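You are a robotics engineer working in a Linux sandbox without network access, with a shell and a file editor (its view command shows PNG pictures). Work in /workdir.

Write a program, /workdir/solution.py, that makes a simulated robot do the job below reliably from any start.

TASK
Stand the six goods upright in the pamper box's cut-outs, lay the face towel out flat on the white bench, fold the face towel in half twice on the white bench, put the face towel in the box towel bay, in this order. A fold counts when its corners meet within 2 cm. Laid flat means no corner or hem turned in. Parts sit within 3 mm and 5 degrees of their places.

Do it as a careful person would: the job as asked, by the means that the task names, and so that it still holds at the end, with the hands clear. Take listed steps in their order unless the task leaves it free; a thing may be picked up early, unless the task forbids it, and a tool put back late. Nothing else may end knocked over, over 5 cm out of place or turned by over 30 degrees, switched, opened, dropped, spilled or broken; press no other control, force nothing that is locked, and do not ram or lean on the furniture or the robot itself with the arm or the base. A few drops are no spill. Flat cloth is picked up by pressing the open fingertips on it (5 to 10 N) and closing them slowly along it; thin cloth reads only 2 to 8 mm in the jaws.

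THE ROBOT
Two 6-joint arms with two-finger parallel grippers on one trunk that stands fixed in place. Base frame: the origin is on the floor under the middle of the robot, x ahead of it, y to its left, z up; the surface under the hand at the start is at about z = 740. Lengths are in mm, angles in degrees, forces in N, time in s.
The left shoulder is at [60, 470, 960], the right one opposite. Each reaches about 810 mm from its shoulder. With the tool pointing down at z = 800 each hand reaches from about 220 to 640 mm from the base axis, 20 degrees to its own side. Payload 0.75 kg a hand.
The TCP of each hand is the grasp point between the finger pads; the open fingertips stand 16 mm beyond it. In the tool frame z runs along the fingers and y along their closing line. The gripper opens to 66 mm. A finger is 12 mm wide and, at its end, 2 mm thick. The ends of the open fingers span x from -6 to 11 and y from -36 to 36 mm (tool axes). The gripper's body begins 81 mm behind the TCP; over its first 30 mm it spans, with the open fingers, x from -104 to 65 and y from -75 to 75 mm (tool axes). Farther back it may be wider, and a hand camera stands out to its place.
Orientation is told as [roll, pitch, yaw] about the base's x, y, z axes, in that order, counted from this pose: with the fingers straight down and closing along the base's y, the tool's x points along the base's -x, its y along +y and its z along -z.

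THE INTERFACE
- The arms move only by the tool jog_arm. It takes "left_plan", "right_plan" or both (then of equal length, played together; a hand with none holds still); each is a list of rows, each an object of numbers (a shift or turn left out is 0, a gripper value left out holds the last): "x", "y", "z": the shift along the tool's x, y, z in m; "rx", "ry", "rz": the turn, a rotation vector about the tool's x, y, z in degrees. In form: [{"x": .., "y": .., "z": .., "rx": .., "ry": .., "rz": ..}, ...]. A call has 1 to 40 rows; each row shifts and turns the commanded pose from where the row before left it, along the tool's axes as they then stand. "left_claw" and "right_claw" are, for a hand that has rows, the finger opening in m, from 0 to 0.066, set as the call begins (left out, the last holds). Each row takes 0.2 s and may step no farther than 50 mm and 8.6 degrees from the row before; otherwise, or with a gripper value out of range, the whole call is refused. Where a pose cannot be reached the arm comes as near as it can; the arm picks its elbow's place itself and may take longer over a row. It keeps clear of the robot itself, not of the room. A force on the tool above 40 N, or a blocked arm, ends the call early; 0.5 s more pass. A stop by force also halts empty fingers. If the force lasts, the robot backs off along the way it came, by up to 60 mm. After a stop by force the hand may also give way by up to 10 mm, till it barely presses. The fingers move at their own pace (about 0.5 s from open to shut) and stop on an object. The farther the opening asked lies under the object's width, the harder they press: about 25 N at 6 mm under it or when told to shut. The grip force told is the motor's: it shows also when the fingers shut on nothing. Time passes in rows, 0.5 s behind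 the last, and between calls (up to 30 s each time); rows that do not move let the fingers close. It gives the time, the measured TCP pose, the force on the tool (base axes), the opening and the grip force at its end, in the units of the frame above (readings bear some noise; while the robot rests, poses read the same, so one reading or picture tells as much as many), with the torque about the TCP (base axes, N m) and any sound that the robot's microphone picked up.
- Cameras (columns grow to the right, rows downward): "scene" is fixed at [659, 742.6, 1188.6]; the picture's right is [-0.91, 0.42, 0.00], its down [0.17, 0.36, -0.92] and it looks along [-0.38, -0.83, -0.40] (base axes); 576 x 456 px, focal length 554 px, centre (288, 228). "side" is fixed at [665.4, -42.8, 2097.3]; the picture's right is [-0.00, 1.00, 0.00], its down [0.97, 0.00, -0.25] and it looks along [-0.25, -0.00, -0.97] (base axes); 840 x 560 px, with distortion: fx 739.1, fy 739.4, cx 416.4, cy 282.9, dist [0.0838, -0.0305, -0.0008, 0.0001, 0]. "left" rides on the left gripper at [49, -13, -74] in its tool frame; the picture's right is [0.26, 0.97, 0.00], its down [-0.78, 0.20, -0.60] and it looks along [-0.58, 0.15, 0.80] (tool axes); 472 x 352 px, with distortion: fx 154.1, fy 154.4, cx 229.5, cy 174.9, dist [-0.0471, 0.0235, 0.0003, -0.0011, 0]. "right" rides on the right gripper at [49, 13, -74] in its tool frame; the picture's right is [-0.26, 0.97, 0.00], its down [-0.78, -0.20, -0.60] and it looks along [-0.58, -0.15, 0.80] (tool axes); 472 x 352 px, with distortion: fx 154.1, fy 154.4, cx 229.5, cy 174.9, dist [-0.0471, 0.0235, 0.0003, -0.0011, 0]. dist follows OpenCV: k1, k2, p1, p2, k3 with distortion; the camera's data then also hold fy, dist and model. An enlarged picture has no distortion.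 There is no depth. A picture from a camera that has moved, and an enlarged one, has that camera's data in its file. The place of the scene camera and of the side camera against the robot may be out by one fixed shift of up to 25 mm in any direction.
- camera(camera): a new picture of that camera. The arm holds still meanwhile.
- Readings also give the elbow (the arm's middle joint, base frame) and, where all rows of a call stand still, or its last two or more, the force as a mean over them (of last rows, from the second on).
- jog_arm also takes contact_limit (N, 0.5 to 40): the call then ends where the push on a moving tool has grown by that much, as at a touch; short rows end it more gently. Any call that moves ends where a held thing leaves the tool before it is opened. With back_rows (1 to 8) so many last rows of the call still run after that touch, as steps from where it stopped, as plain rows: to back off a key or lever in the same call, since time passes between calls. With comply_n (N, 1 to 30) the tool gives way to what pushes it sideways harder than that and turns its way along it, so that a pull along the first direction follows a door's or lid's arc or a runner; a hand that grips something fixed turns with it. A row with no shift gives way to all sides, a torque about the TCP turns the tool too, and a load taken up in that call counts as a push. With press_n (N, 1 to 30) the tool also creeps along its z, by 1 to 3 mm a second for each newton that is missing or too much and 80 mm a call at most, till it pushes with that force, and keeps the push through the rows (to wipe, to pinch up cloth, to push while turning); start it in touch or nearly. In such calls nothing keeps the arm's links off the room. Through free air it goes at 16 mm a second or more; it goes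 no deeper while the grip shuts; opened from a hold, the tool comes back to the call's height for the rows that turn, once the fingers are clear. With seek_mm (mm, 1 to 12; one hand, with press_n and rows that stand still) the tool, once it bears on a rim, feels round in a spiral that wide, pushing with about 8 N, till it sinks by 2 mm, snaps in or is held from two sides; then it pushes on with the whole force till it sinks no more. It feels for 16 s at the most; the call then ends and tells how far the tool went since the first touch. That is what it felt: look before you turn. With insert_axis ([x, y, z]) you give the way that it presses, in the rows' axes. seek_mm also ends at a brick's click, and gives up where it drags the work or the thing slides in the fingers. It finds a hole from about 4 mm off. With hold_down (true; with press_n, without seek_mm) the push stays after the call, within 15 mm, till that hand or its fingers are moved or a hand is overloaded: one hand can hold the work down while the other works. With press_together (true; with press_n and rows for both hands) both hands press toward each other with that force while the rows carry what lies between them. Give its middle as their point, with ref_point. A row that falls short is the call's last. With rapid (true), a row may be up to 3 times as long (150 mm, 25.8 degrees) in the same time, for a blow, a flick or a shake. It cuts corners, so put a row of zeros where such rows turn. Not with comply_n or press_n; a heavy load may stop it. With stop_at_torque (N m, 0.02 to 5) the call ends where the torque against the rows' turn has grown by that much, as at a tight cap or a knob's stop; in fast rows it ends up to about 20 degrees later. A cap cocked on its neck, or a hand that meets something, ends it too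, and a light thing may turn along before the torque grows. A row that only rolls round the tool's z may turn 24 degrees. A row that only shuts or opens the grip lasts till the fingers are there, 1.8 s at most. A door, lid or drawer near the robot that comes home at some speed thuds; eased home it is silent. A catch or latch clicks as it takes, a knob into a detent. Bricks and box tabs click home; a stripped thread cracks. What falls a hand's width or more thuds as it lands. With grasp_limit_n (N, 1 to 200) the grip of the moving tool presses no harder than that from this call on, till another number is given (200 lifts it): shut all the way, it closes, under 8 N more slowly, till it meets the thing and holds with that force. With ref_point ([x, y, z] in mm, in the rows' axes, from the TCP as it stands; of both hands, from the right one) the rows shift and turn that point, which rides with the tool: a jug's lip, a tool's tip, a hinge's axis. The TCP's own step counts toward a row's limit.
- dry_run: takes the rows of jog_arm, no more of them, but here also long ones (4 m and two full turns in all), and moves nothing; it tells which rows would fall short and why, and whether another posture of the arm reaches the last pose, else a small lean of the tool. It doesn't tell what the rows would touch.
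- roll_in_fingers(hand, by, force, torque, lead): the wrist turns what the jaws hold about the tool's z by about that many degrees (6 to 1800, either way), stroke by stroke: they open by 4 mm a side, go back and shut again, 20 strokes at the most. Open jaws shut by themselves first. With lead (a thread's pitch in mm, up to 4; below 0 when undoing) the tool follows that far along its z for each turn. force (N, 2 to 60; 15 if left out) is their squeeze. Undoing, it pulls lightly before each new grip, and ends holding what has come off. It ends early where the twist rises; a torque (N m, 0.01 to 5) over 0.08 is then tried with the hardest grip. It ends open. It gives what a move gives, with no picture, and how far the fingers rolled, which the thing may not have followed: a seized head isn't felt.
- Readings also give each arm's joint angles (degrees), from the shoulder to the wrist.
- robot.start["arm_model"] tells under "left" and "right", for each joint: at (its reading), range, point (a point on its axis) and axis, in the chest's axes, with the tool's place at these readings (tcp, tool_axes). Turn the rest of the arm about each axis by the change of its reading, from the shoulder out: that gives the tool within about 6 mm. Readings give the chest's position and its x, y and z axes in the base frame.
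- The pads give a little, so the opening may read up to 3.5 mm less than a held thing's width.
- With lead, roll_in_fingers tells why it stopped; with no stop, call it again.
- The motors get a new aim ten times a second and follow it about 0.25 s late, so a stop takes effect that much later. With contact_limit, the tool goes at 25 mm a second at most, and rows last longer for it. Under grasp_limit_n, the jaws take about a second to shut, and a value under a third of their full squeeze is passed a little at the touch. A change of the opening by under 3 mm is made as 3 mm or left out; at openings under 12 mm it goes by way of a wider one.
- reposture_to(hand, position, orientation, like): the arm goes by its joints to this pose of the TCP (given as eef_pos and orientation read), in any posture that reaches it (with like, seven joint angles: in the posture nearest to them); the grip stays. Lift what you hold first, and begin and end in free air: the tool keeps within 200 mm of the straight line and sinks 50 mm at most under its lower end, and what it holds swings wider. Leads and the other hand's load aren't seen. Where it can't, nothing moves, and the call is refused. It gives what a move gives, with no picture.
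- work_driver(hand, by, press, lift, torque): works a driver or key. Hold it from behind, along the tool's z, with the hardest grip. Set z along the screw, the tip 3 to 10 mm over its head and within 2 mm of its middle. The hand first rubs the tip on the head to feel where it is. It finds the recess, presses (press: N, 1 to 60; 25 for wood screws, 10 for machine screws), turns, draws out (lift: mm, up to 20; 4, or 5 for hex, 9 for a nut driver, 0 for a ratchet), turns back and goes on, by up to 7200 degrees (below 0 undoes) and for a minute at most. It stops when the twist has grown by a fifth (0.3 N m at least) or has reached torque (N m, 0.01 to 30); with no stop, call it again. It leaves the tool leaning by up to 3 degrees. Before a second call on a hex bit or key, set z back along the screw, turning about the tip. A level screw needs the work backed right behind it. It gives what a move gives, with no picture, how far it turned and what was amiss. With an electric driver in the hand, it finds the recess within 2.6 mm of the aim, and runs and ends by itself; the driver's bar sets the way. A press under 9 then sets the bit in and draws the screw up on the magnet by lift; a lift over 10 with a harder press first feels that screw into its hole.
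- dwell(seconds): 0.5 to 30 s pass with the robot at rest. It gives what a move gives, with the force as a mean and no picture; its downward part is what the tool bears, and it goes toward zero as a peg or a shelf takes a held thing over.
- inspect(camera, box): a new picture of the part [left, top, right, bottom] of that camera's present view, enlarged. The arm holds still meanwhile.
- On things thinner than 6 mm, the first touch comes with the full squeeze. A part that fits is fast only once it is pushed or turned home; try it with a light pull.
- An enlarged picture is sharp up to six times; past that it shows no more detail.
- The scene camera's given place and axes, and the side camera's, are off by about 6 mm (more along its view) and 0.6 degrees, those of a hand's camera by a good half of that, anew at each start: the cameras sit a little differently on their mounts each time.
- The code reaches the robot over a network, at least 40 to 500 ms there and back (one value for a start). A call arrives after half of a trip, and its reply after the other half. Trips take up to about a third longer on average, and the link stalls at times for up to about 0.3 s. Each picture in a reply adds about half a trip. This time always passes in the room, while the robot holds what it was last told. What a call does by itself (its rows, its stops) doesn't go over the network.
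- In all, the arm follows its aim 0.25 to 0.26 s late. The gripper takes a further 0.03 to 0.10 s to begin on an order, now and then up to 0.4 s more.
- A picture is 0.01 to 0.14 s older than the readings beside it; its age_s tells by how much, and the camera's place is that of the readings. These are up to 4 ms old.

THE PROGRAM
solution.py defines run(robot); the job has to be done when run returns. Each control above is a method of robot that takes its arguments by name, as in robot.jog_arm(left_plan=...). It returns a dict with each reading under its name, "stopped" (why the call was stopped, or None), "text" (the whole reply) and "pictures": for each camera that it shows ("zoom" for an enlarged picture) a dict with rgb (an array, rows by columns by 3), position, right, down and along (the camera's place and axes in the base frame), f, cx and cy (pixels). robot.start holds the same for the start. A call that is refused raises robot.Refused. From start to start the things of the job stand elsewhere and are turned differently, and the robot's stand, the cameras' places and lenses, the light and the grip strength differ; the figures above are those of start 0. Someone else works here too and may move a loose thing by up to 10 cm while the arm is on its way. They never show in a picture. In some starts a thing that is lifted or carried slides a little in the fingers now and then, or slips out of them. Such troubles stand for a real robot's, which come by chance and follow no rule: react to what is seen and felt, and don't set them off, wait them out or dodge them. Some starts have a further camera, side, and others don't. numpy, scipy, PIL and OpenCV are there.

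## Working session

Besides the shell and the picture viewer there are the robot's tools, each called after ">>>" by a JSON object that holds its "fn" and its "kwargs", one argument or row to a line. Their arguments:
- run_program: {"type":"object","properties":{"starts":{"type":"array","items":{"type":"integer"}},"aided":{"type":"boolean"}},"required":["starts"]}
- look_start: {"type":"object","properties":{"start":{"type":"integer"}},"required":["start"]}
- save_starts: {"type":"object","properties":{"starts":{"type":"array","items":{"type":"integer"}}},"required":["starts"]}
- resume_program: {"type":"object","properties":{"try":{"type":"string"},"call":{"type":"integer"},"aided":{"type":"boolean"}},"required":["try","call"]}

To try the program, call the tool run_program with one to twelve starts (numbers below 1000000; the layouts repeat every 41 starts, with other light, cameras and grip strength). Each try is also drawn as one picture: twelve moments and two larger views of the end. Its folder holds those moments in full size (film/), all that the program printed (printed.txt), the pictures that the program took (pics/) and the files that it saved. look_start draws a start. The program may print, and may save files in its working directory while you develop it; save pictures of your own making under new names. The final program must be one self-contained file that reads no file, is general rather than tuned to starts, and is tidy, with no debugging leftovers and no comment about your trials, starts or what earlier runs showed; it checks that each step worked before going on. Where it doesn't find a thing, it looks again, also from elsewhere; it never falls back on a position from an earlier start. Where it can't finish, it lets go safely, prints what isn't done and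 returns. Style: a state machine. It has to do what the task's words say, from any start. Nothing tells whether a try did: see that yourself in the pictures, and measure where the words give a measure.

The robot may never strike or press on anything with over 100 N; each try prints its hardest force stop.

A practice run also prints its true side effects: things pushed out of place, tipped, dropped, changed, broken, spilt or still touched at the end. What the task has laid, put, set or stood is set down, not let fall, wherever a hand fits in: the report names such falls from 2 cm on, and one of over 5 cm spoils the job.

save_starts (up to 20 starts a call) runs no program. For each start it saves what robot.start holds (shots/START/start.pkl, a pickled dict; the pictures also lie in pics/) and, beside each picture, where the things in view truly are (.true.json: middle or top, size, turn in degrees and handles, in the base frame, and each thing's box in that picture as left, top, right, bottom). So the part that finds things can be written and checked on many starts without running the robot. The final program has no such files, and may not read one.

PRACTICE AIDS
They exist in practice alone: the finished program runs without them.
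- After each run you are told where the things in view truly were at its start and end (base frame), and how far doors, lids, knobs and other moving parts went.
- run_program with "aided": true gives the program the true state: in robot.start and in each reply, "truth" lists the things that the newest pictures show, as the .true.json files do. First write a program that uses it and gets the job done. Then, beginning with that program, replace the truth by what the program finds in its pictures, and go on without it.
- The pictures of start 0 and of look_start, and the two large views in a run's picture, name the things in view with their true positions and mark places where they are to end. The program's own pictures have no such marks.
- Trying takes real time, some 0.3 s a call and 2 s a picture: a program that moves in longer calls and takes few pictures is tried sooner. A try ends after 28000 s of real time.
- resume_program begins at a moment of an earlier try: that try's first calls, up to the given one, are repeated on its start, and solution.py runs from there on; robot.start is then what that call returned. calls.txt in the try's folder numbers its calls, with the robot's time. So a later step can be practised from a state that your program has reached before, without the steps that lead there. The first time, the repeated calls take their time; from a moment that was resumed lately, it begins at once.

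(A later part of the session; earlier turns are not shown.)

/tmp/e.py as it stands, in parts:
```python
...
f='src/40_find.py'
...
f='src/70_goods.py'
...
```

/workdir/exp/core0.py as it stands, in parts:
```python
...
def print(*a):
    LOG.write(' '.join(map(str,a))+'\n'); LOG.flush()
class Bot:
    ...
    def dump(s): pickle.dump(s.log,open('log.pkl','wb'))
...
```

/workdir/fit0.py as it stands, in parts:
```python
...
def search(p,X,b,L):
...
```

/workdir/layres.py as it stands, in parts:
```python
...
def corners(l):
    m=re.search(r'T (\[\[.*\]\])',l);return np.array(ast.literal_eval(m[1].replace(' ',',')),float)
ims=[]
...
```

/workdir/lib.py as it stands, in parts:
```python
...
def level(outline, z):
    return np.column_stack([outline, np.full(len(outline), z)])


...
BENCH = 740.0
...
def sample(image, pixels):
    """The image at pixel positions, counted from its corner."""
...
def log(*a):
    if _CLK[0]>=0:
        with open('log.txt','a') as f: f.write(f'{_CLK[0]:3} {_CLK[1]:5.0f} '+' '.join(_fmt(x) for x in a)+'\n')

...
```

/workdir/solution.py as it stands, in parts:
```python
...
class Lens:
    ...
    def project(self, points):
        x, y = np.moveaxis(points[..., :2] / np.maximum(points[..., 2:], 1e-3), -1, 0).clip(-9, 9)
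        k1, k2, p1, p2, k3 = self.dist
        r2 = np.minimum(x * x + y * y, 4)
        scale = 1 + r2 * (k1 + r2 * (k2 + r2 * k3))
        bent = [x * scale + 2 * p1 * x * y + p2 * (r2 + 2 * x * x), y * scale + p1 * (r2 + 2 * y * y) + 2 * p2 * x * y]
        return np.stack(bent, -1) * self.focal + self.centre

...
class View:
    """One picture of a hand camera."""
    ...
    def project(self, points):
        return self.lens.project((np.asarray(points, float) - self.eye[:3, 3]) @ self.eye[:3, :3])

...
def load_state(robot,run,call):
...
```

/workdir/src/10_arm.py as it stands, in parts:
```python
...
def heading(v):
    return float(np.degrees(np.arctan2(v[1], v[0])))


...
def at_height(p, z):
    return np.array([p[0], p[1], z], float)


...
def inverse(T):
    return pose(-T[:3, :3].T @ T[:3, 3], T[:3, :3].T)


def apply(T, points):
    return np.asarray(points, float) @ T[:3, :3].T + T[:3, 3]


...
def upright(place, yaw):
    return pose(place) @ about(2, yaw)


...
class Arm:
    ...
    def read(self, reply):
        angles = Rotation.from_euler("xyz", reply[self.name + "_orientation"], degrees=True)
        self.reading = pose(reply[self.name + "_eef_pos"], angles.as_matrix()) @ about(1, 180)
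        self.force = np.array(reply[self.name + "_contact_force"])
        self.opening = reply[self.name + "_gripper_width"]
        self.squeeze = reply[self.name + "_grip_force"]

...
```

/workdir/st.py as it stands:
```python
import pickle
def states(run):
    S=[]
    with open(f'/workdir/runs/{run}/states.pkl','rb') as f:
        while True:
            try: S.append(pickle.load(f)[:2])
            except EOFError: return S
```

View /workdir/dbg/a.png

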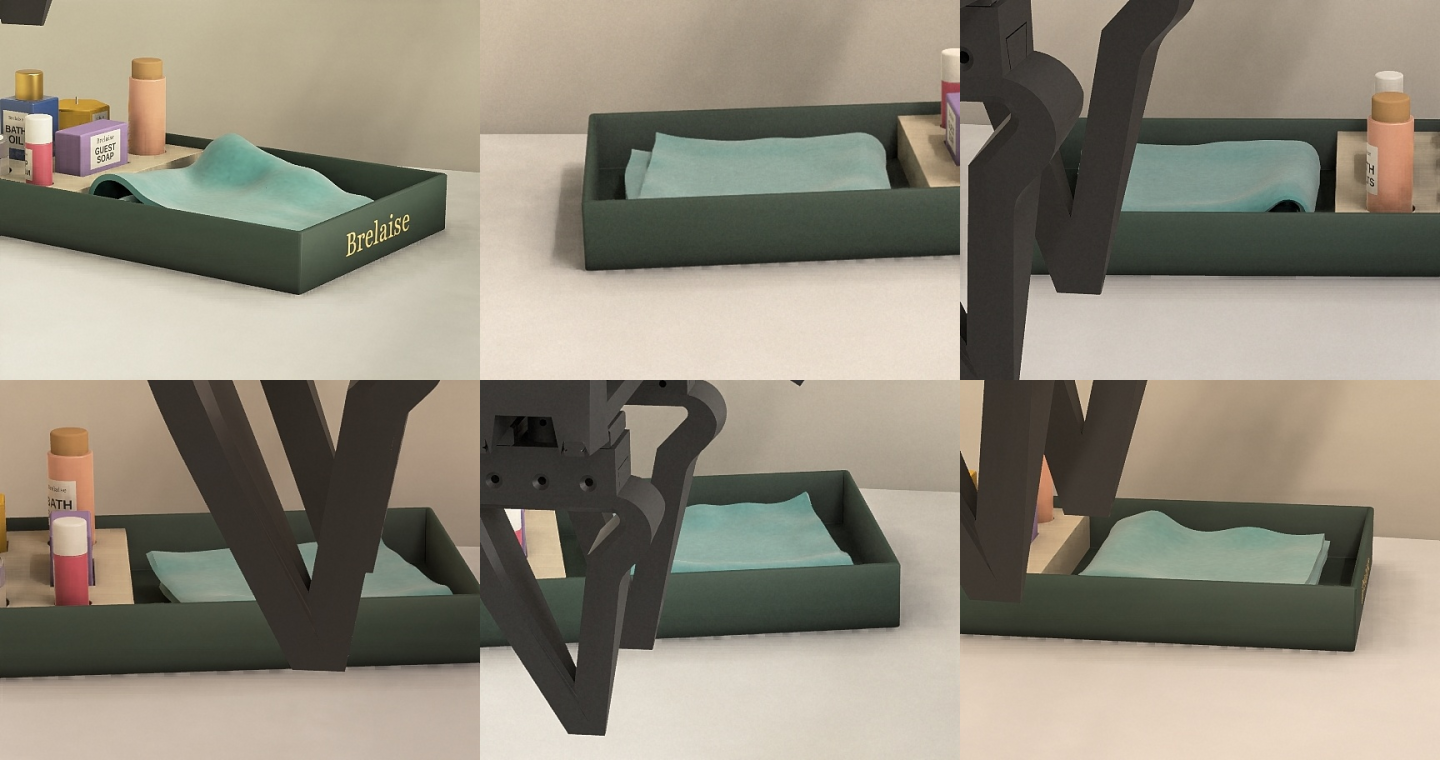

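```bash
cd /workdir && cat > jaw3.py <<'E'
import sys,glob,re
for d in sorted(sum([glob.glob(f'runs/{a}*') for a in sys.argv[1:]],[])):
    R={}
    for blk in open(d+'/replies.txt').read().split('\n--')[1:]:
        n=blk.split()[0]
        m=re.search(r'right_gripper_width: (\S+)',blk);f=re.search(r'right_grip_force: (\S+)',blk)
        if m and f and n.isdigit(): R[int(n)]=(m[1],f[1])
    for l in open(d+'/log.txt'):
        w=l.split()
        if w[2]=='pinched': a=int(w[0])
        if w[2]=='released': b=int(w[0])
        if w[2]=='stowed': print(d[5:],[R.get(k) for k in range(a,b+1)],re.search(r'(SPREAD \S+|ERR)',l)[1],re.search(r'top (\S+)',l)[1])
E
python3 - 089 092 093 094 < jaw3.py | sed "s/'//g"
```

```text
092_start41 [(9.1, 32.8), (7.8, 31.0), (7.6, 30.2), (7.4, 29.2)] SPREAD 17.0 770.0
092_start41 [(6.8, 25.8), (6.5, 25.4), (6.3, 24.2), (6.3, 24.2)] SPREAD 95.0 791.0
092_start42 [(8.2, 26.5), (7.8, 25.6), (7.7, 24.3), (7.5, 25.0)] SPREAD 13.5 776.0
092_start42 [(8.7, 24.4), (8.2, 22.7), (8.0, 22.3), (7.8, 21.7)] SPREAD 16.5 773.0
092_start43 [(8.1, 28.6), (7.8, 27.8), (7.8, 28.1), (7.8, 27.7)] SPREAD 17.8 772.0
092_start43 [(7.8, 25.3), (7.1, 22.6), (6.5, 21.2), (6.5, 21.8)] SPREAD 81.3 793.0
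092_start44 [(9.0, 20.8), (8.1, 20.3), (7.8, 19.5), (7.8, 19.4)] SPREAD 14.6 775.0
092_start45 [(7.8, 30.5), (7.4, 29.7), (7.2, 29.7), (7.2, 28.6)] SPREAD 17.1 779.0
092_start46 [(8.4, 29.1), (8.0, 28.2), (8.0, 27.4), (8.0, 27.5)] SPREAD 14.3 775.0
092_start46 [(8.4, 32.2), (7.8, 31.7), (7.8, 30.8), (7.8, 30.7)] SPREAD 18.1 774.0
092_start48 [(8.6, 19.5), (7.9, 17.9), (7.9, 17.5), (7.6, 16.8)] SPREAD 13.0 775.0
092_start48 [(7.3, 21.4), (6.6, 20.8), (6.6, 20.1), (6.3, 20.0)] ERR 795.0
092_start49 [(7.9, 31.0), (7.6, 29.4), (7.5, 29.0), (7.3, 28.9)] SPREAD 14.0 776.0
092_start49 [(7.9, 27.8), (7.3, 26.0), (7.3, 25.9), (7.3, 25.5)] SPREAD 18.4 776.0
092_start50 [(8.1, 27.8), (7.5, 25.1), (7.3, 24.4), (7.0, 24.1)] SPREAD 15.0 771.0
092_start51 [(8.5, 15.4), (7.3, 12.6), (7.3, 12.8), (7.2, 12.5)] ERR 807.0
092_start51 [(7.3, 17.7), (7.0, 16.7), (7.0, 17.4), (6.7, 16.5)] ERR 811.0
093_start51 [(9.6, 21.7), (8.8, 20.5), (8.8, 21.2), (8.5, 20.3)] SPREAD 17.0 773.0
093_start53 [(8.9, 32.9), (8.1, 33.0), (8.1, 33.0), (8.1, 33.3)] SPREAD 21.5 773.0
093_start54 [(8.9, 31.2), (8.2, 30.5), (8.2, 31.0), (7.9, 30.6)] SPREAD 20.1 774.0
093_start56 [(9.7, 32.7), (8.9, 30.7), (8.9, 29.9), (8.8, 29.3)] SPREAD 20.5 772.0
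093_start56 [(8.5, 33.1), (7.8, 31.9), (7.6, 30.8), (7.4, 31.0)] SPREAD 16.0 775.0
093_start57 [(9.6, 21.1), (8.8, 20.7), (8.8, 21.4), (8.8, 20.7)] SPREAD 18.0 773.0
093_start57 [(9.2, 20.8), (8.4, 20.1), (8.4, 20.7), (8.4, 19.9)] SPREAD 16.0 774.0
093_start59 [(9.1, 26.4), (8.2, 25.6), (8.2, 26.1), (7.9, 25.9)] SPREAD 16.3 773.0
093_start61 [(10.1, 22.4), (9.5, 20.9), (9.7, 21.2), (9.7, 20.3)] SPREAD 16.5 777.0
093_start61 [(9.1, 23.2), (8.4, 22.4), (8.4, 22.1), (8.2, 22.1)] SPREAD 18.0 776.0
094_start62 [(8.3, 28.7), (7.6, 26.2), (7.4, 25.4), (7.5, 26.0)] SPREAD 20.0 771.0
094_start62 [(8.7, 26.9), (8.2, 26.1), (8.2, 24.8), (8.0, 24.4)] SPREAD 19.1 776.0
094_start63 [(7.9, 28.4), (7.6, 27.4), (7.6, 27.2), (7.6, 26.6)] SPREAD 17.5 775.0
094_start63 [(8.4, 26.5), (7.9, 25.7), (7.9, 24.8), (7.9, 25.2)] SPREAD 16.5 777.0
094_start64 [(9.0, 21.9), (8.5, 21.4), (8.5, 20.7), (8.3, 20.5)] SPREAD 14.9 778.0
094_start65 [(8.4, 26.4), (7.8, 25.0), (7.8, 25.3), (7.6, 24.5)] SPREAD 17.9 778.0
094_start66 [(8.4, 26.1), (7.8, 24.7), (7.8, 24.1), (7.6, 24.3)] SPREAD 21.6 779.0
094_start66 [(8.6, 28.9), (8.1, 28.8), (8.1, 28.8), (8.1, 27.8)] SPREAD 18.0 777.0
094_start67 [(8.5, 28.8), (7.8, 26.7), (7.7, 26.1), (7.7, 25.3)] SPREAD 17.8 772.0
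094_start68 [(8.5, 25.7), (7.9, 23.7), (7.9, 23.8), (7.6, 22.9)] SPREAD 17.3 778.0
094_start69 [(8.5, 18.4), (7.8, 16.5), (7.8, 15.6), (7.4, 15.6)] SPREAD 15.3 774.0
094_start69 [(8.9, 21.9), (8.1, 20.9), (8.1, 21.1), (8.1, 20.1)] SPREAD 13.4 774.0
094_start70 [(8.0, 27.2), (7.3, 25.4), (7.3, 24.6), (7.3, 24.0)] SPREAD 14.0 779.0
094_start71 [(8.2, 27.1), (7.8, 25.7), (7.8, 25.9), (7.4, 25.0)] SPREAD 19.7 777.0
094_start71 [(9.0, 8.4), (8.2, 6.7), (8.2, 6.6), (8.2, 6.2)] ERR 795.0
094_start72 [(7.9, 29.6), (7.6, 28.2), (6.7, 25.4), (6.7, 24.8)] SPREAD 52.2 794.0
094_start73 [(8.9, 24.6), (8.4, 22.4), (8.0, 21.7), (8.0, 21.1)] SPREAD 14.9 777.0
```

```bash
cd /workdir && grep -A22 "== fold" runs/094_start66/log.txt | sed -n 24,48p | cut -c1-260
```

```text
--
472  1033 == fold 
475  1043 corner left 3 [269.39 82.21 740.0] [-1.49 6.38 0.0]
476  1043 corner right 0 [286.45 -62.83 740.0] [-0.57 5.49 0.0]
476  1043 before 1 ERR(right,left) [-5.14 5.88] [-1.98 0.31]
479  1048 down ('left', '[-2.63 3.68 -0.32]', '[-6.4 12.7 18.4]') ('right', '[-0.57 -2.45 -0.03]', '[-4.9 -9.1 13.9]')
479  1048 jaws 
480  1049 jaws [30.8 28.1] [-12.64 4.61 4.35] [-10.57 -9.19 3.25] 
481  1050 jaws [13.8 13.2] [-6.0 -0.47 3.2] [-4.84 -2.69 2.86] 
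482  1052 jaws [5.4 5.1] [0.84 -5.29 3.47] [0.39 3.21 3.67] 
483  1053 jaws [5.4 5.1] [0.94 -5.39 3.57] [0.46 3.27 3.68] 
483  1053 pinched [[5.4 5.3] [5.1 7.8]] | T [[582 -14 755] [312 -33 765] [317 -34 746] [582 -16 743]] open 0.47 top 767.0
483  1053 bite [21.85 -27.71] [28.25 29.87]
484  1056 peek [1.33 0.25 0.68] [0.16 -0.86 -1.61] [2.7 3.8] 
485  1056 corner left 2 [555.39 125.34 740.0] [-3.61 -1.81 0.0]
486  1056 corner right 1 [585.51 -18.47 740.0] [-3.9 1.92 0.0]
487  1060 jaws 
488  1060 over [-25.05 -16.76 30.33] [-26.96 18.24 29.24] | T [[582 -15 754] [555 -10 787] [556 -7 768] [582 -16 743]] open 0.26 top 787.0
493  1066 fold2 0 | T [[582 -15 753] [591 -21 763] [569 -19 765] [582 -16 743]] open 0.28 top 772.0 SPREAD 22.1 3:[0.0 0.0] 0:[0.0 1.0] 1:[8.0 -6.0] 2:[-13.0 -1.0] z [ 3. 13. 23. 25.]
493  1066 == inspect_towel 
501  1090 towel [504.23 39.14 740.0] 0.28 1.00 2
501  1090 shape [165.84 157.46 153.95 151.87] [3.3 2.73 15.83 4.51] 1.14 [[432.78 -47.13] [597.01 -24.15] [569.07 130.81] [417.48 103.96]] | T [[582 -15 753] [591 -21 763] [569 -19 765] [582 -16 743]] open 0.28 top 772.0
501  1090 creases 21.17
501  1090 == bring_quarter 
--
```

```bash
cd /workdir && cat > f3.py <<'E'
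import glob,re,ast,sys,numpy as np
np.set_printoptions(linewidth=220,suppress=True,precision=1)
def corners(l):
    m=re.search(r'T (\[\[.*\]\])',l);return np.array(ast.literal_eval(m[1].replace(' ',',')),float)
def vecs(l): return [np.array(list(map(float,t.split()))) for t in re.findall(r'\[([-\d. ]+)\]',l.split('|')[0])]
rows=[];names=[]
for d in sorted(sum([glob.glob(f'runs/{a}*') for a in sys.argv[1:]],[])):
    L=open(d+'/log.txt').read().splitlines();cor={}
    for l in L:
        w=l.split()
        if w[2]=='shape' and '| T' in l: C=corners(l)
        if w[2]=='before' and w[3]=='1': B=C
        if w[2]=='corner': cor[(w[3],w[4])]=vecs(l)[0]
        if w[2]=='pinched' and '|' in l: jaw=vecs(l);P=corners(l)
        if w[2]=='bite': bite=vecs(l)
        if w[2]=='peek': pj=vecs(l)[-1]
        if w[2]=='over': over=vecs(l);O=corners(l)
        if w[2]=='fold2' and 'SPREAD' in l:
            A=corners(l);near=np.argsort(B[:,0]);n=near[:2][np.argsort(B[near[:2],2])];f=near[2:][np.argsort(B[near[2:],2])]
            a=B[f[0]]-B[n[0]];a[2]=0;a/=np.linalg.norm(a);M=np.array([a,np.cross([0,0,1],a)]).T
            r=dict(near=(B[n[1]]-B[n[0]])@M,far=(B[f[1]]-B[f[0]])@M,c0=(cor['right','0']-B[n[0]])@M,c1=(cor['right','1']-B[f[0]])@M,bite=bite[1],over=over[1],
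              Pout=(P[n[0]]-B[n[0]])@M,Pin=(P[n[1]]-B[n[0]])@M,Oout=np.r_[(O[n[0]]-A[f[0]])@M,O[n[0],2]-740],Oin=np.r_[(O[n[1]]-A[f[0]])@M,O[n[1],2]-740],top=(A[n[0]]-A[f[0]])@M,third=(A[n[1]]-A[f[0]])@M,second=(A[f[1]]-A[f[0]])@M,lean=[float(w[3])],jaw=jaw[1],pj=[pj[1]],spread=[np.linalg.norm((A[:,None]-A)[...,:2],axis=2).max()])
            rows.append(r);names.append(d[6:8]+d[14:])
K=list(rows[0]);R={k:np.array([r[k] for r in rows],float) for k in K};ok=R['spread'][:,0]<30
for k in K: R[k]=R[k][ok];print(k,R[k].mean(0),R[k].std(0))
F={f'{k}{i}':R[k][:,i] for k in K for i in range(R[k].shape[1])}
def step(y,c,n=4):
    ch=[];Y=F[y]
    for _ in range(n):
        def res(s):
            X=np.c_[np.array([F[k]-F[k].mean() for k in s]).T,np.ones(len(Y))];co=np.linalg.lstsq(X,Y,rcond=None)[0];return (Y-X@co).std(),co
        ch.append(min([k for k in c if k not in ch],key=lambda k:res(ch+[k])[0]));r,co=res(ch)
        print('  ',y,round(Y.std(),1),ch,np.round(co*100)/100*10,round(r,2))
obs=[k for k in F if k[:-1] in('bite','over','lean','jaw','pj')];hid=obs+[k for k in F if k[:-1] in('near','far','c0','c1')]
for y in('top0','top1','third0','third1'): step(y,obs,2);step(y,hid,4)
if len(sys.argv)==2:
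  for i,n in enumerate(np.array(names)[ok]): print(n,*[f'{k}{R[k][i]}' for k in('near','c0','c1','Pout','Pin','Oout','Oin','top','third','lean','pj')])
E
python3 - 092 093 094 < f3.py
```

```text
near [10.8  2.6] [2.7 5.1]
far [4.7 5.7] [2.4 3.8]
c0 [-0.6 -1.2] [4.  3.8]
c1 [8.3 0.8] [5.7 4.3]
bite [28.2 30.5] [1.2 1. ]
over [-28.6  20.6  29.7] [2.  2.3 1.3]
Pout [27.7 25.2] [2.7 2.1]
Pin [29.5 20.3] [2.8 5.1]
Oout [-19.5  18.8  32.3] [3.6 3.1 3.2]
Oin [-22.4   6.7  41.6] [4.1 4.6 3.5]
top [-4.9  7.9] [5.3 5.3]
third [ 9.6 -0.1] [4.1 5. ]
second [6. 4.] [2.8 3.6]
lean [13.1] [6.7]
jaw [ 5.8 11.6] [1.1 9.7]
pj [5.] [1.]
spread [18.1] [3.1]
   top0 5.3 ['over1'] [  6.4 -48.7] 5.11
   top0 5.3 ['over1', 'over2'] [  5.    7.8 -48.7] 5.02
   top0 5.3 ['c10'] [  4.3 -48.7] 4.7
   top0 5.3 ['c10', 'c00'] [  7.4  -6.5 -48.7] 4.29
   top0 5.3 ['c10', 'c00', 'over0'] [  9.5  -8.5   8.3 -48.7] 4.06
   top0 5.3 ['c10', 'c00', 'over0', 'near1'] [ 10.5  -9.5  10.6  -3.5 -48.7] 3.68
   top1 5.3 ['over1'] [ 6.9 79.3] 5.04
   top1 5.3 ['over1', 'lean0'] [ 8.8  1.5 79.3] 4.96
   top1 5.3 ['c01'] [-5.6 79.3] 4.83
   top1 5.3 ['c01', 'over1'] [-6.8  9.4 79.3] 4.34
   top1 5.3 ['c01', 'over1', 'bite0'] [-7.1 10.2 -9.4 79.3] 4.21
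   top1 5.3 ['c01', 'over1', 'bite0', 'c10'] [ -7.   13.4 -12.8  -2.4  79.3] 4.06
   third0 4.1 ['over1'] [ 6.5 96.4] 3.84
   third0 4.1 ['over1', 'bite0'] [ 6.   7.  96.4] 3.76
   third0 4.1 ['over1'] [ 6.5 96.4] 3.84
   third0 4.1 ['over1', 'c11'] [ 6.5 -3.  96.4] 3.62
   third0 4.1 ['over1', 'c11', 'near1'] [ 6.2 -3.4 -1.7 96.4] 3.52
   third0 4.1 ['over1', 'c11', 'near1', 'c01'] [ 4.3 -5.2 -3.9  4.2 96.4] 3.39
   third1 5.0 ['over1'] [ 5.9 -0.7] 4.83
   third1 5.0 ['over1', 'bite0'] [  6.6 -11.1  -0.7] 4.67
   third1 5.0 ['far1'] [ 6.7 -0.7] 4.31
   third1 5.0 ['far1', 'near0'] [ 7.4 -4.2 -0.7] 4.17
   third1 5.0 ['far1', 'near0', 'far0'] [ 6.9 -7.7  7.9 -0.7] 3.86
   third1 5.0 ['far1', 'near0', 'far0', 'near1'] [ 5.8 -7.7  8.2  2.1 -0.7] 3.72
```

```bash
cd /workdir && cat src/30_view.py | sed -n 1,130p; ls *.py | tr '\n' ' '; grep -l "views.pkl" *.py | head -3
```

```text
# ------------------------------------------------------------------ pictures


def sample(image, pixels):
    """The image at pixel positions, counted from its corner."""
    flat = (np.reshape(pixels, (-1, 2)) - 0.5).astype(np.float32)
    rows = -(-len(flat) // 1000)
    table = np.resize(flat, (rows, 1000, 2))
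    values = cv2.remap(image, table, None, cv2.INTER_LINEAR, borderMode=cv2.BORDER_REPLICATE)
    return values.reshape(rows * 1000, -1)[:len(flat)].reshape(np.shape(pixels)[:-1] + image.shape[2:])


class View:
    """One picture of a hand camera."""

    def __init__(self, picture, arm):
        self.arm, self.reading, self.opening = arm, arm.reading, arm.opening
        self.rgb = np.asarray(picture["rgb"])
        self.lens = Lens(picture)
        self.smooth = cv2.GaussianBlur(self.rgb.astype(np.float32), (0, 0), 0.6)
        white = cv2.GaussianBlur(cv2.dilate(self.smooth.max(2), np.ones((25, 25))), (0, 0), 10) + 20
        red, green, blue = cv2.split(self.smooth / white[..., None])
        self.tones = cv2.merge([(red + green + blue) / 3, 1.5 * (red - green), 1.5 * (blue - green)])
        self.locate()

    def locate(self):
        self.hand = self.arm.truly(self.reading)
        self.eye = self.hand @ self.arm.camera

    def project(self, points):
        return self.lens.project((np.asarray(points, float) - self.eye[:3, 3]) @ self.eye[:3, :3])

    def ground(self, pixels, z):
        rays = self.lens.rays(pixels) @ self.eye[:3, :3].T
        return self.eye[:3, 3] + rays * (z - self.eye[2, 3]) / np.minimum(rays[:, 2:], -0.02)

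    def inside(self, pixels, border=2):
        return ((pixels > border) & (pixels < self.lens.size - border)).all(-1)

    def unhidden(self, points, others=(), margin=1.5):
        """Which points are in the picture and behind neither the fingers nor the other (shape, pose)s."""
        free = self.inside(self.project(points))
        for shape, T in [(fingers(self.opening), self.hand), *others]:
            back = inverse(T)
            free[free] = ~hidden(apply(back, points[free]), apply(back, self.eye[:3, 3]), shape.solids, margin)
        return free

    @cached_property
    def colours(self):
        """Logarithmic brightness, redness and blueness of each pixel against the bench's white."""
        grid = np.stack(np.meshgrid(*[np.linspace(3, n - 3, 40) for n in self.lens.size]), -1).reshape(-1, 2)
        spots = self.ground(grid, BENCH)
        on_bench = (abs(spots[:, 0] - 560) < 280) & (abs(spots[:, 1]) < 600)
        logs = np.log(self.smooth + 8)
        red, green, blue = cv2.split(logs)
        colours = cv2.merge([logs.max(2), red - green, blue - green])
        found = sample(colours, grid[on_bench] if on_bench.sum() > 50 else grid)
        found = found[(found[:, 0] > np.percentile(found[:, 0], 90) - 0.5) & (abs(found[:, 1] - 0.03) < 0.25)]
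        return colours - (np.median(found, 0) if len(found) else np.float32([5.2, 0, 0]))

    @cached_property
    def teal(self):
        """Positive where a pixel has the towel's colour."""
        _, red, blue = cv2.split(self.colours)
        strong = cv2.blur(((red < -0.27) & (abs(blue) < 0.13)).astype(np.float32), (31, 31)) > 0.02
        return np.where(strong, np.minimum(-0.14 - red, 0.13 - abs(blue - 0.02)), -0.1).astype(np.float32)

    def edges(self, shape, T, others=()):
        """The shape's edge points that should show: own points, pixels, normals in the picture, light."""
        points, along, light = shape.seen_from(apply(inverse(T), self.eye[:3, 3]))
        world = apply(T, points)
        pixels = self.project(world)
        keep = self.inside(pixels) if others is None else self.unhidden(world, others)
        normals = unit(self.project(apply(T, points + 0.1 * along)) - pixels)[:, ::-1] * [1, -1]
        light = np.sign(((self.project(apply(T, points + 0.1 * light)) - pixels) * normals).sum(1).round(9))
        return points[keep], pixels[keep], normals[keep], light[keep]

    def contrast(self, pixels, normals, light, gap=1.0):
        """How clearly the picture changes across these pixels."""
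        step = sample(self.tones, pixels + gap * normals) - sample(self.tones, pixels - gap * normals)
        return np.where(light == 0, np.linalg.norm(step, axis=-1), np.maximum(step[..., 0] * light, 0))

    def nearest_edges(self, pixels, normals, light, window):
        """For each pixel the clearest near edge along its normal, and how much to trust it."""
        steps = np.arange(-window - 0.5, window + 0.6, 0.5)
        lines = pixels[:, None] + steps[:, None] * normals[:, None]
        strength = self.contrast(lines, normals[:, None], light[:, None]) * self.inside(lines, 1)
        before, here, after = strength[:, :-2], strength[:, 1:-1], strength[:, 2:]
        merit = (here >= before) * (here > after) * here / (here + 0.1) * np.exp(-(steps[1:-1] / window) ** 2)
        best = np.arange(len(pixels)), merit.argmax(1)
        before, here, after = before[best], here[best], after[best]
        fine = (0.25 * (after - before) / np.maximum(2 * here - before - after, 1e-6)).clip(-0.25, 0.25)
        trust = np.clip((here - 0.02) / 0.04, 0, 1) * (merit[best] > 0)
        return pixels + (steps[1:-1][best[1]] + fine)[:, None] * normals, trust


def fit(shape, start, views, spread, windows=(8, 5, 3, 2), others=()):
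    """Move a shape until its edges lie on those in the views.

    `spread` tells how far it may stray from `start` in each of its six freedoms. Gives the pose,
    the share of its edge points that were met, and their number.
    """
    spread = np.array(spread, float)
    free = np.flatnonzero(spread)
    change = np.zeros(6)
    for window in windows:
        matches = []
        for view in views:
            points, pixels, normals, light = view.edges(shape, start @ nudge(change), others)
            if len(points):
                matches.append((view, points, normals, *view.nearest_edges(pixels, normals, light, window)))
        if not matches:
            return start, 0.0, 0
        trust = np.concatenate([match[4] for match in matches])

        def misses(change):
            T = start @ nudge(change)
            return np.concatenate([((v.project(apply(T, p)) - found) * n).sum(1) for v, p, n, found, _ in matches])

        miss = misses(change)
        slopes = np.transpose([(misses(change + 0.01 * np.eye(6)[k]) - miss) / 0.01 for k in free])
        move = np.zeros(len(free))
        for scale in np.array([0.6, 0.4, 0.3, 0.2, 0.2, 0.2]) * window:
            weight = trust / (1 + ((miss + slopes @ move) / scale) ** 2) / (0.5 * window) ** 2
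            firm = (slopes.T * weight) @ slopes + np.diag(spread[free] ** -2)
            move = -np.linalg.solve(firm, slopes.T @ (weight * miss) + change[free] / spread[free] ** 2)
        change[free] += move
    met = trust * (abs(misses(change)) < 0.8)
    return start @ nudge(change), float(met.mean()), int(met.sum())
bay.py c0.py c1.py c2.py chain.py choose.py d1.py d10.py d11.py d12.py d13.py d14.py d2.py d3.py d4.py d5.py d6.py d7.py d8.py d9.py dev.py e1.py ed.py f1.py f2.py f3.py fit0.py flatm.py fm.py h0.py hemtest.py hv.py jaw3.py jaws.py kin0.py kin1.py kite.py lat.py lay.py lay0.py layres.py lib.py mont.py off.py pf.py rd.py reach.py sm.py snaps.py solution.py spr.py st.py sum.py t1.py t10.py t11.py t2.py t3.py t5.py t6.py t7.py t8.py t9.py tipdata.py tipdraw.py vw.py dev.py
mont.py
solution.py
```

```bash
cd /workdir && cat > qv.py <<'E'
import pickle,glob,sys
exec(open('/workdir/solution.py').read())
from st import states
def views(run):
    out=[]
    with open(f'/workdir/runs/{run}/views.pkl','rb') as f:
        while True:
            try: out.append(pickle.load(f))
            except EOFError: return out
def mk(v,arms):
    arm=arms[v['name']];arm.reading=v['reading'];arm.opening=v['opening'];arm.offsets=v['offsets'];arm.camera=v['camera']
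    rgb=cv2.imdecode(v['png'],1);L=v['lens']
    return View(dict(rgb=rgb,f=L['focal'][0],fy=L['focal'][1],cx=L['centre'][0],cy=L['centre'][1],dist=L['dist']),arm)
def getarms(run):
    job,_=load_state(None,run,states(run)[2][0]);return {a.name:a for a in job.rig.arms}
E
cat > /tmp/v1.py <<'E'
exec(open('qv.py').read())
ims=[]
for d in sorted(glob.glob('runs/094*'))[:9]:
    run=d[5:];V=views(run);A=getarms(run)
    c=[int(l.split()[0]) for l in open(d+'/log.txt') if ' before stow' in l][0]
    v=[v for v in V if v['call']<=c][-1];w=mk(v,A);C=np.array(v['towel']['own_corners'],float)
    im=w.rgb[:,:,::-1].copy();p=w.project(C);m=p.mean(0).astype(int)
    k=(w.project(C[0]+[0,0,0])-w.project(C[0]+[0,10,0]));print(run,im.shape,np.linalg.norm(k).round(1),'px/10mm',(w.eye[:3,3]-C.mean(0)).round())
    im=cv2.resize(im[max(m[1]-80,0):m[1]+80,max(m[0]-80,0):m[0]+80],None,fx=2.6,fy=2.6,interpolation=cv2.INTER_CUBIC)
    for q,z in zip(p,C[:,2]): cv2.circle(im,tuple(((q-np.maximum(m-80,0))*2.6).astype(int)),3,(0,0,255),-1)
    ims.append(cv2.copyMakeBorder(im,0,416-im.shape[0],0,416-im.shape[1],0))
cv2.imwrite('dbg/a.png',np.vstack([np.hstack(ims[i:i+3]) for i in (0,3,6)]))
E
python3 - < /tmp/v1.py
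```

```text
094_start62 (351, 472, 3) 19.3 px/10mm [-25. -18. 171.]
094_start63 (351, 472, 3) 18.3 px/10mm [-44. -32. 184.]
094_start64 (351, 472, 3) 19.2 px/10mm [-41. -26. 179.]
094_start65 (351, 472, 3) 21.8 px/10mm [-42. -26. 177.]
094_start66 (351, 472, 3) 19.1 px/10mm [-36. -33. 174.]
094_start67 (351, 472, 3) 20.7 px/10mm [-31. -25. 174.]
094_start68 (351, 472, 3) 20.8 px/10mm [-33. -10. 177.]
094_start69 (351, 472, 3) 21.9 px/10mm [-29. -25. 180.]
094_start70 (351, 472, 3) 19.5 px/10mm [-27. -25. 181.]
```

View /workdir/dbg/a.png

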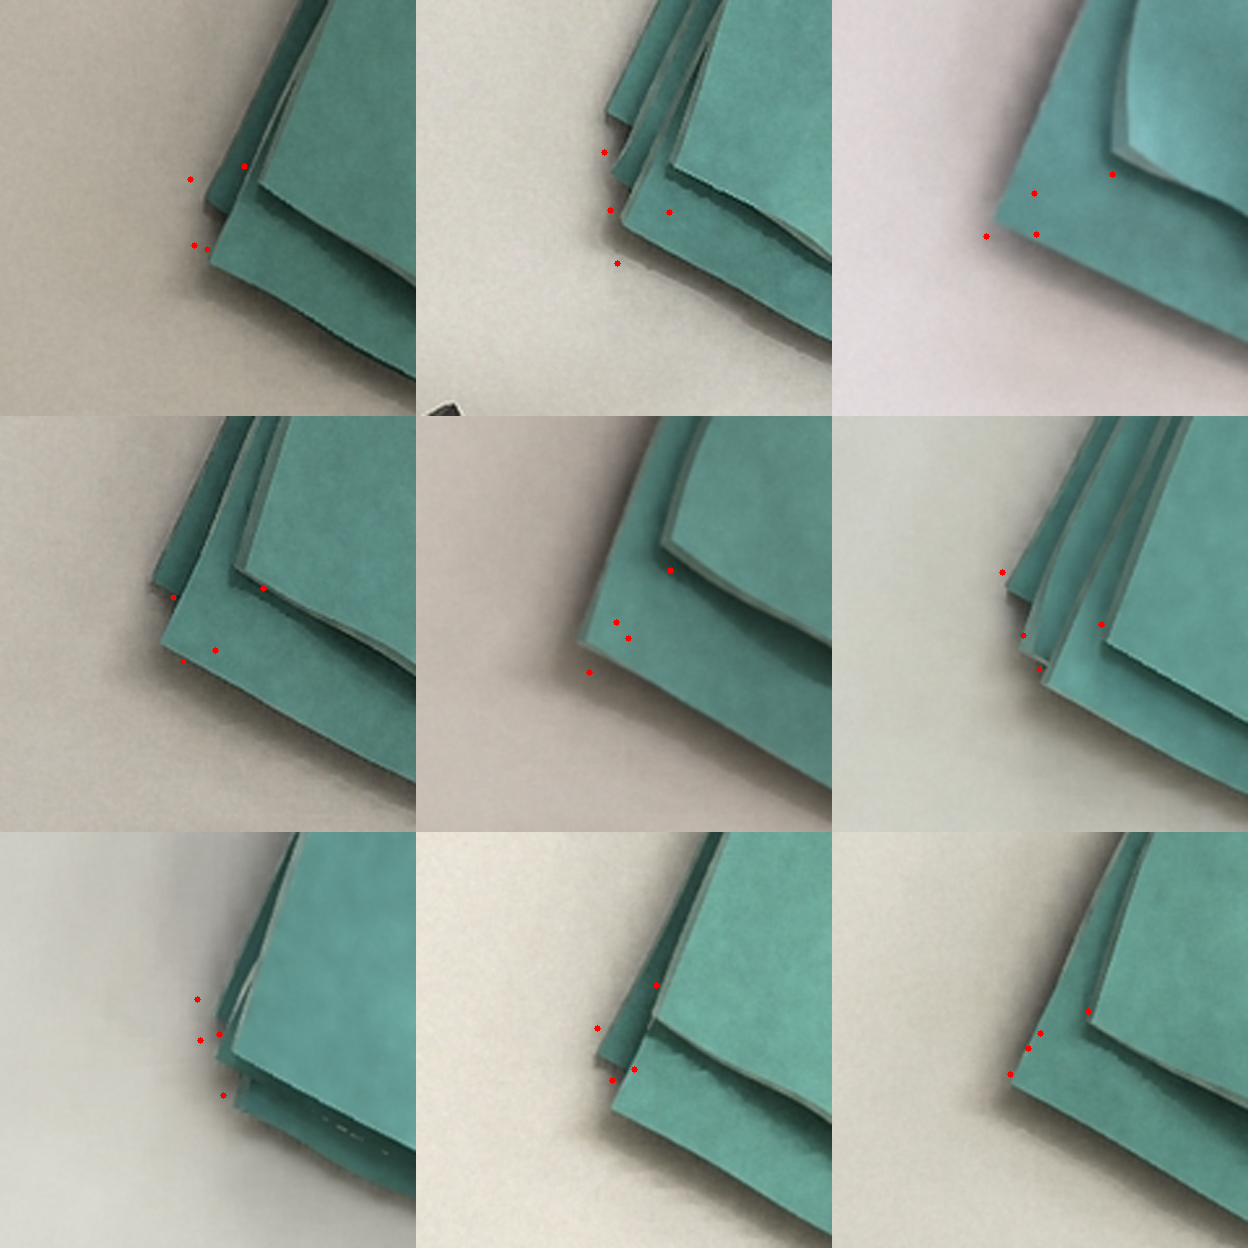

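```bash
cd /workdir && sed -i "s/if w\[2\]=='corner': cor\[(w\[3\],w\[4\])\]=vecs(l)\[0\]/if w[2]=='corner': cor[(w[3],w[4])]=vecs(l)[0];cor[(w[3],w[4],1)]=vecs(l)[1]/; s/bite=bite\[1\],over/d0=cor['right','0',1]@M,d1=cor['right','1',1]@M,s0=(cor['right','0']-cor['right','0',1]-B[n[0]])@M,s1=(cor['right','1']-cor['right','1',1]-B[f[0]])@M,moved=(A[f[0]]-B[f[0]])@M,zs=[B[n[1],2]-740,B[f[1],2]-740],bite=bite[1],over/; s/in('bite','over','lean','jaw','pj')/in('bite','over','lean','jaw','pj','d0','d1')/; s/in('near','far','c0','c1')/in('near','far','c0','c1','zs','moved')/; s/step(y,obs,2)/step(y,obs,3)/" f3.py && python3 - 092 093 094 < f3.py | grep -v "^P\|^O"
```

```text
near [10.8  2.6] [2.7 5.1]
far [4.7 5.7] [2.4 3.8]
c0 [-0.6 -1.2] [4.  3.8]
c1 [8.3 0.8] [5.7 4.3]
d0 [0.9 1. ] [1.7 3.6]
d1 [-1.4  0.9] [2.9 3.2]
s0 [-1.5 -2.2] [3.7 4.7]
s1 [ 9.7 -0.2] [4.7 5.1]
moved [-2.3 -0.4] [2.5 1.9]
zs [17.  15.3] [4.9 5.3]
bite [28.2 30.5] [1.2 1. ]
over [-28.6  20.6  29.7] [2.  2.3 1.3]
top [-4.9  7.9] [5.3 5.3]
third [ 9.6 -0.1] [4.1 5. ]
second [6. 4.] [2.8 3.6]
lean [13.1] [6.7]
jaw [ 5.8 11.6] [1.1 9.7]
pj [5.] [1.]
spread [18.1] [3.1]
   top0 5.3 ['d10'] [  5.5 -48.7] 5.06
   top0 5.3 ['d10', 'over2'] [  5.5  10.6 -48.7] 4.88
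   top0 5.3 ['d10', 'over2', 'jaw0'] [  6.6  10.3 -10.3 -48.7] 4.76
   top0 5.3 ['c10'] [  4.3 -48.7] 4.7
   top0 5.3 ['c10', 'c00'] [  7.4  -6.5 -48.7] 4.29
   top0 5.3 ['c10', 'c00', 'moved0'] [  9.   -8.4  -6.4 -48.7] 4.03
   top0 5.3 ['c10', 'c00', 'moved0', 'over0'] [ 12.  -11.4  -7.9  10.5 -48.7] 3.65
   top1 5.3 ['over1'] [ 6.9 79.3] 5.04
   top1 5.3 ['over1', 'd10'] [ 8.4 -5.4 79.3] 4.8
   top1 5.3 ['over1', 'd10', 'd01'] [11.1 -5.9 -4.2 79.3] 4.59
   top1 5.3 ['moved0'] [-8.7 79.3] 4.8
   top1 5.3 ['moved0', 'bite0'] [-12.1 -17.4  79.3] 4.45
   top1 5.3 ['moved0', 'bite0', 'c01'] [-10.4 -16.3  -4.2  79.3] 4.17
   top1 5.3 ['moved0', 'bite0', 'c01', 'over1'] [ -8.6 -17.   -5.6   8.2  79.3] 3.78
   third0 4.1 ['d01'] [ 4.5 96.4] 3.77
   third0 4.1 ['d01', 'd10'] [ 4.6  5.2 96.4] 3.45
   third0 4.1 ['d01', 'd10', 'pj0'] [ 4.7  6.  -8.4 96.4] 3.35
   third0 4.1 ['d01'] [ 4.5 96.4] 3.77
   third0 4.1 ['d01', 'd10'] [ 4.6  5.2 96.4] 3.45
   third0 4.1 ['d01', 'd10', 'near1'] [ 4.7  7.2 -3.  96.4] 3.14
   third0 4.1 ['d01', 'd10', 'near1', 'over2'] [ 4.4  7.3 -3.2  6.3 96.4] 3.04
   third1 5.0 ['over1'] [ 5.9 -0.7] 4.83
   third1 5.0 ['over1', 'd01'] [ 8.8 -4.7 -0.7] 4.57
   third1 5.0 ['over1', 'd01', 'd00'] [ 7.4 -4.9  5.8 -0.7] 4.48
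   third1 5.0 ['far1'] [ 6.7 -0.7] 4.31
   third1 5.0 ['far1', 'zs1'] [ 8.3 -2.7 -0.7] 4.11
   third1 5.0 ['far1', 'zs1', 'zs0'] [ 7.8 -3.5 -2.6 -0.7] 3.95
   third1 5.0 ['far1', 'zs1', 'zs0', 'pj0'] [ 8.  -4.  -2.9 11.8 -0.7] 3.77
```

```bash
cd /workdir && sed -n '/^class Chart/,/^def /p' src/*.py && cat > /tmp/d1.py <<'E'
exec(open('qv.py').read())
data=[]
for d in sorted(glob.glob('runs/089*')+glob.glob('runs/09[234]*')):
    run=d[5:]
    L=open(d+'/log.txt').read().splitlines()
    if not any(' before stow SPREAD' in l for l in L): continue
    V=views(run);A=getarms(run)
    for i,l in enumerate(L):
        if ' before stow SPREAD' in l:
            c=int(l.split()[0]);v=[v for v in V if v['call']<=c][-1]
            found=np.array(list(map(float,L[i-1].split('[')[1].split(']')[0].split())))
            sh=[k for k in L[:i] if k.split()[2]=='shape'][-1]
            import re
            C=np.array([list(map(float,t.split())) for t in re.findall(r'\[([-\d. ]+)\]',sh.split('|')[0])[-4:]])
            # open corner = nearest to found
            k=np.linalg.norm(C-found[:2],axis=1).argmin();inward=heading(C[(k+2)%4]-C[k])
            data.append((run,v,found,inward))
pickle.dump(data,open('dbg/quart.pkl','wb'));print(len(data))
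E
python3 - < /tmp/d1.py
```

```text
class Chart:
    """A grid over part of the bench, with x down its rows and y along its columns."""

    def __init__(self, low, high, cell):
        self.low, self.cell = np.array(low, float), cell
        axes = [np.arange(a, b, cell) for a, b in zip(low, high)]
        self.spots = np.stack(np.meshgrid(*axes, indexing="ij"), -1)

    def paint(self, view, image, z, others=()):
        """The image as it would lie at height z, and the cells that the view shows."""
        points = level(self.spots.reshape(-1, 2), z)
        shown = view.unhidden(points, others) & (unit(points - view.eye[:3, 3])[:, 2] < -0.4)
        return sample(image, view.project(points).reshape(self.spots.shape)), shown.reshape(self.spots.shape[:2])


def fit_camera(arm, views):
72
```

```bash
cd /workdir && cat > /tmp/d2.py <<'E'
exec(open('qv.py').read())
data=pickle.load(open('dbg/quart.pkl','rb'));arms={}
ims=[];store=[]
for run,v,found,inward in data:
    if run not in arms: arms[run]=getarms(run)
    w=mk(v,arms[run]);C=np.array(v['towel']['own_corners'],float);C=C[np.argsort(C[:,2])]
    # chart in the towel's frame: rows u, cols v both run inward
    F=upright(at_height(found,BENCH+22),inward-45)
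    g=np.arange(-20,50,0.5);P=apply(F,level(np.stack(np.meshgrid(g,g,indexing='ij'),-1).reshape(-1,2),0))
    px=w.project(P).reshape(len(g),len(g),2)
    col=sample(w.colours,px);teal=sample(w.teal,px);rgb=sample(w.rgb,px)
    eye=apply(inverse(F),w.eye[:3,3]);c=apply(inverse(F),C)
    store.append(dict(run=run,col=col,teal=teal,rgb=rgb,eye=eye,c=c))
    b=cv2.GaussianBlur(col[...,0],(0,0),1.0);s=np.hypot(*np.gradient(b))*2
    e=np.clip(s/0.12*255,0,255).astype(np.uint8)
    ims.append(np.hstack([rgb[:,:,::-1],cv2.cvtColor(e,cv2.COLOR_GRAY2BGR)]))
pickle.dump(store,open('dbg/quart2.pkl','wb'))
cv2.imwrite('dbg/a.png',np.vstack([np.hstack(ims[i:i+6]) for i in range(0,54,6)]))
E
python3 - < /tmp/d2.py
```

```text
(no output)
```

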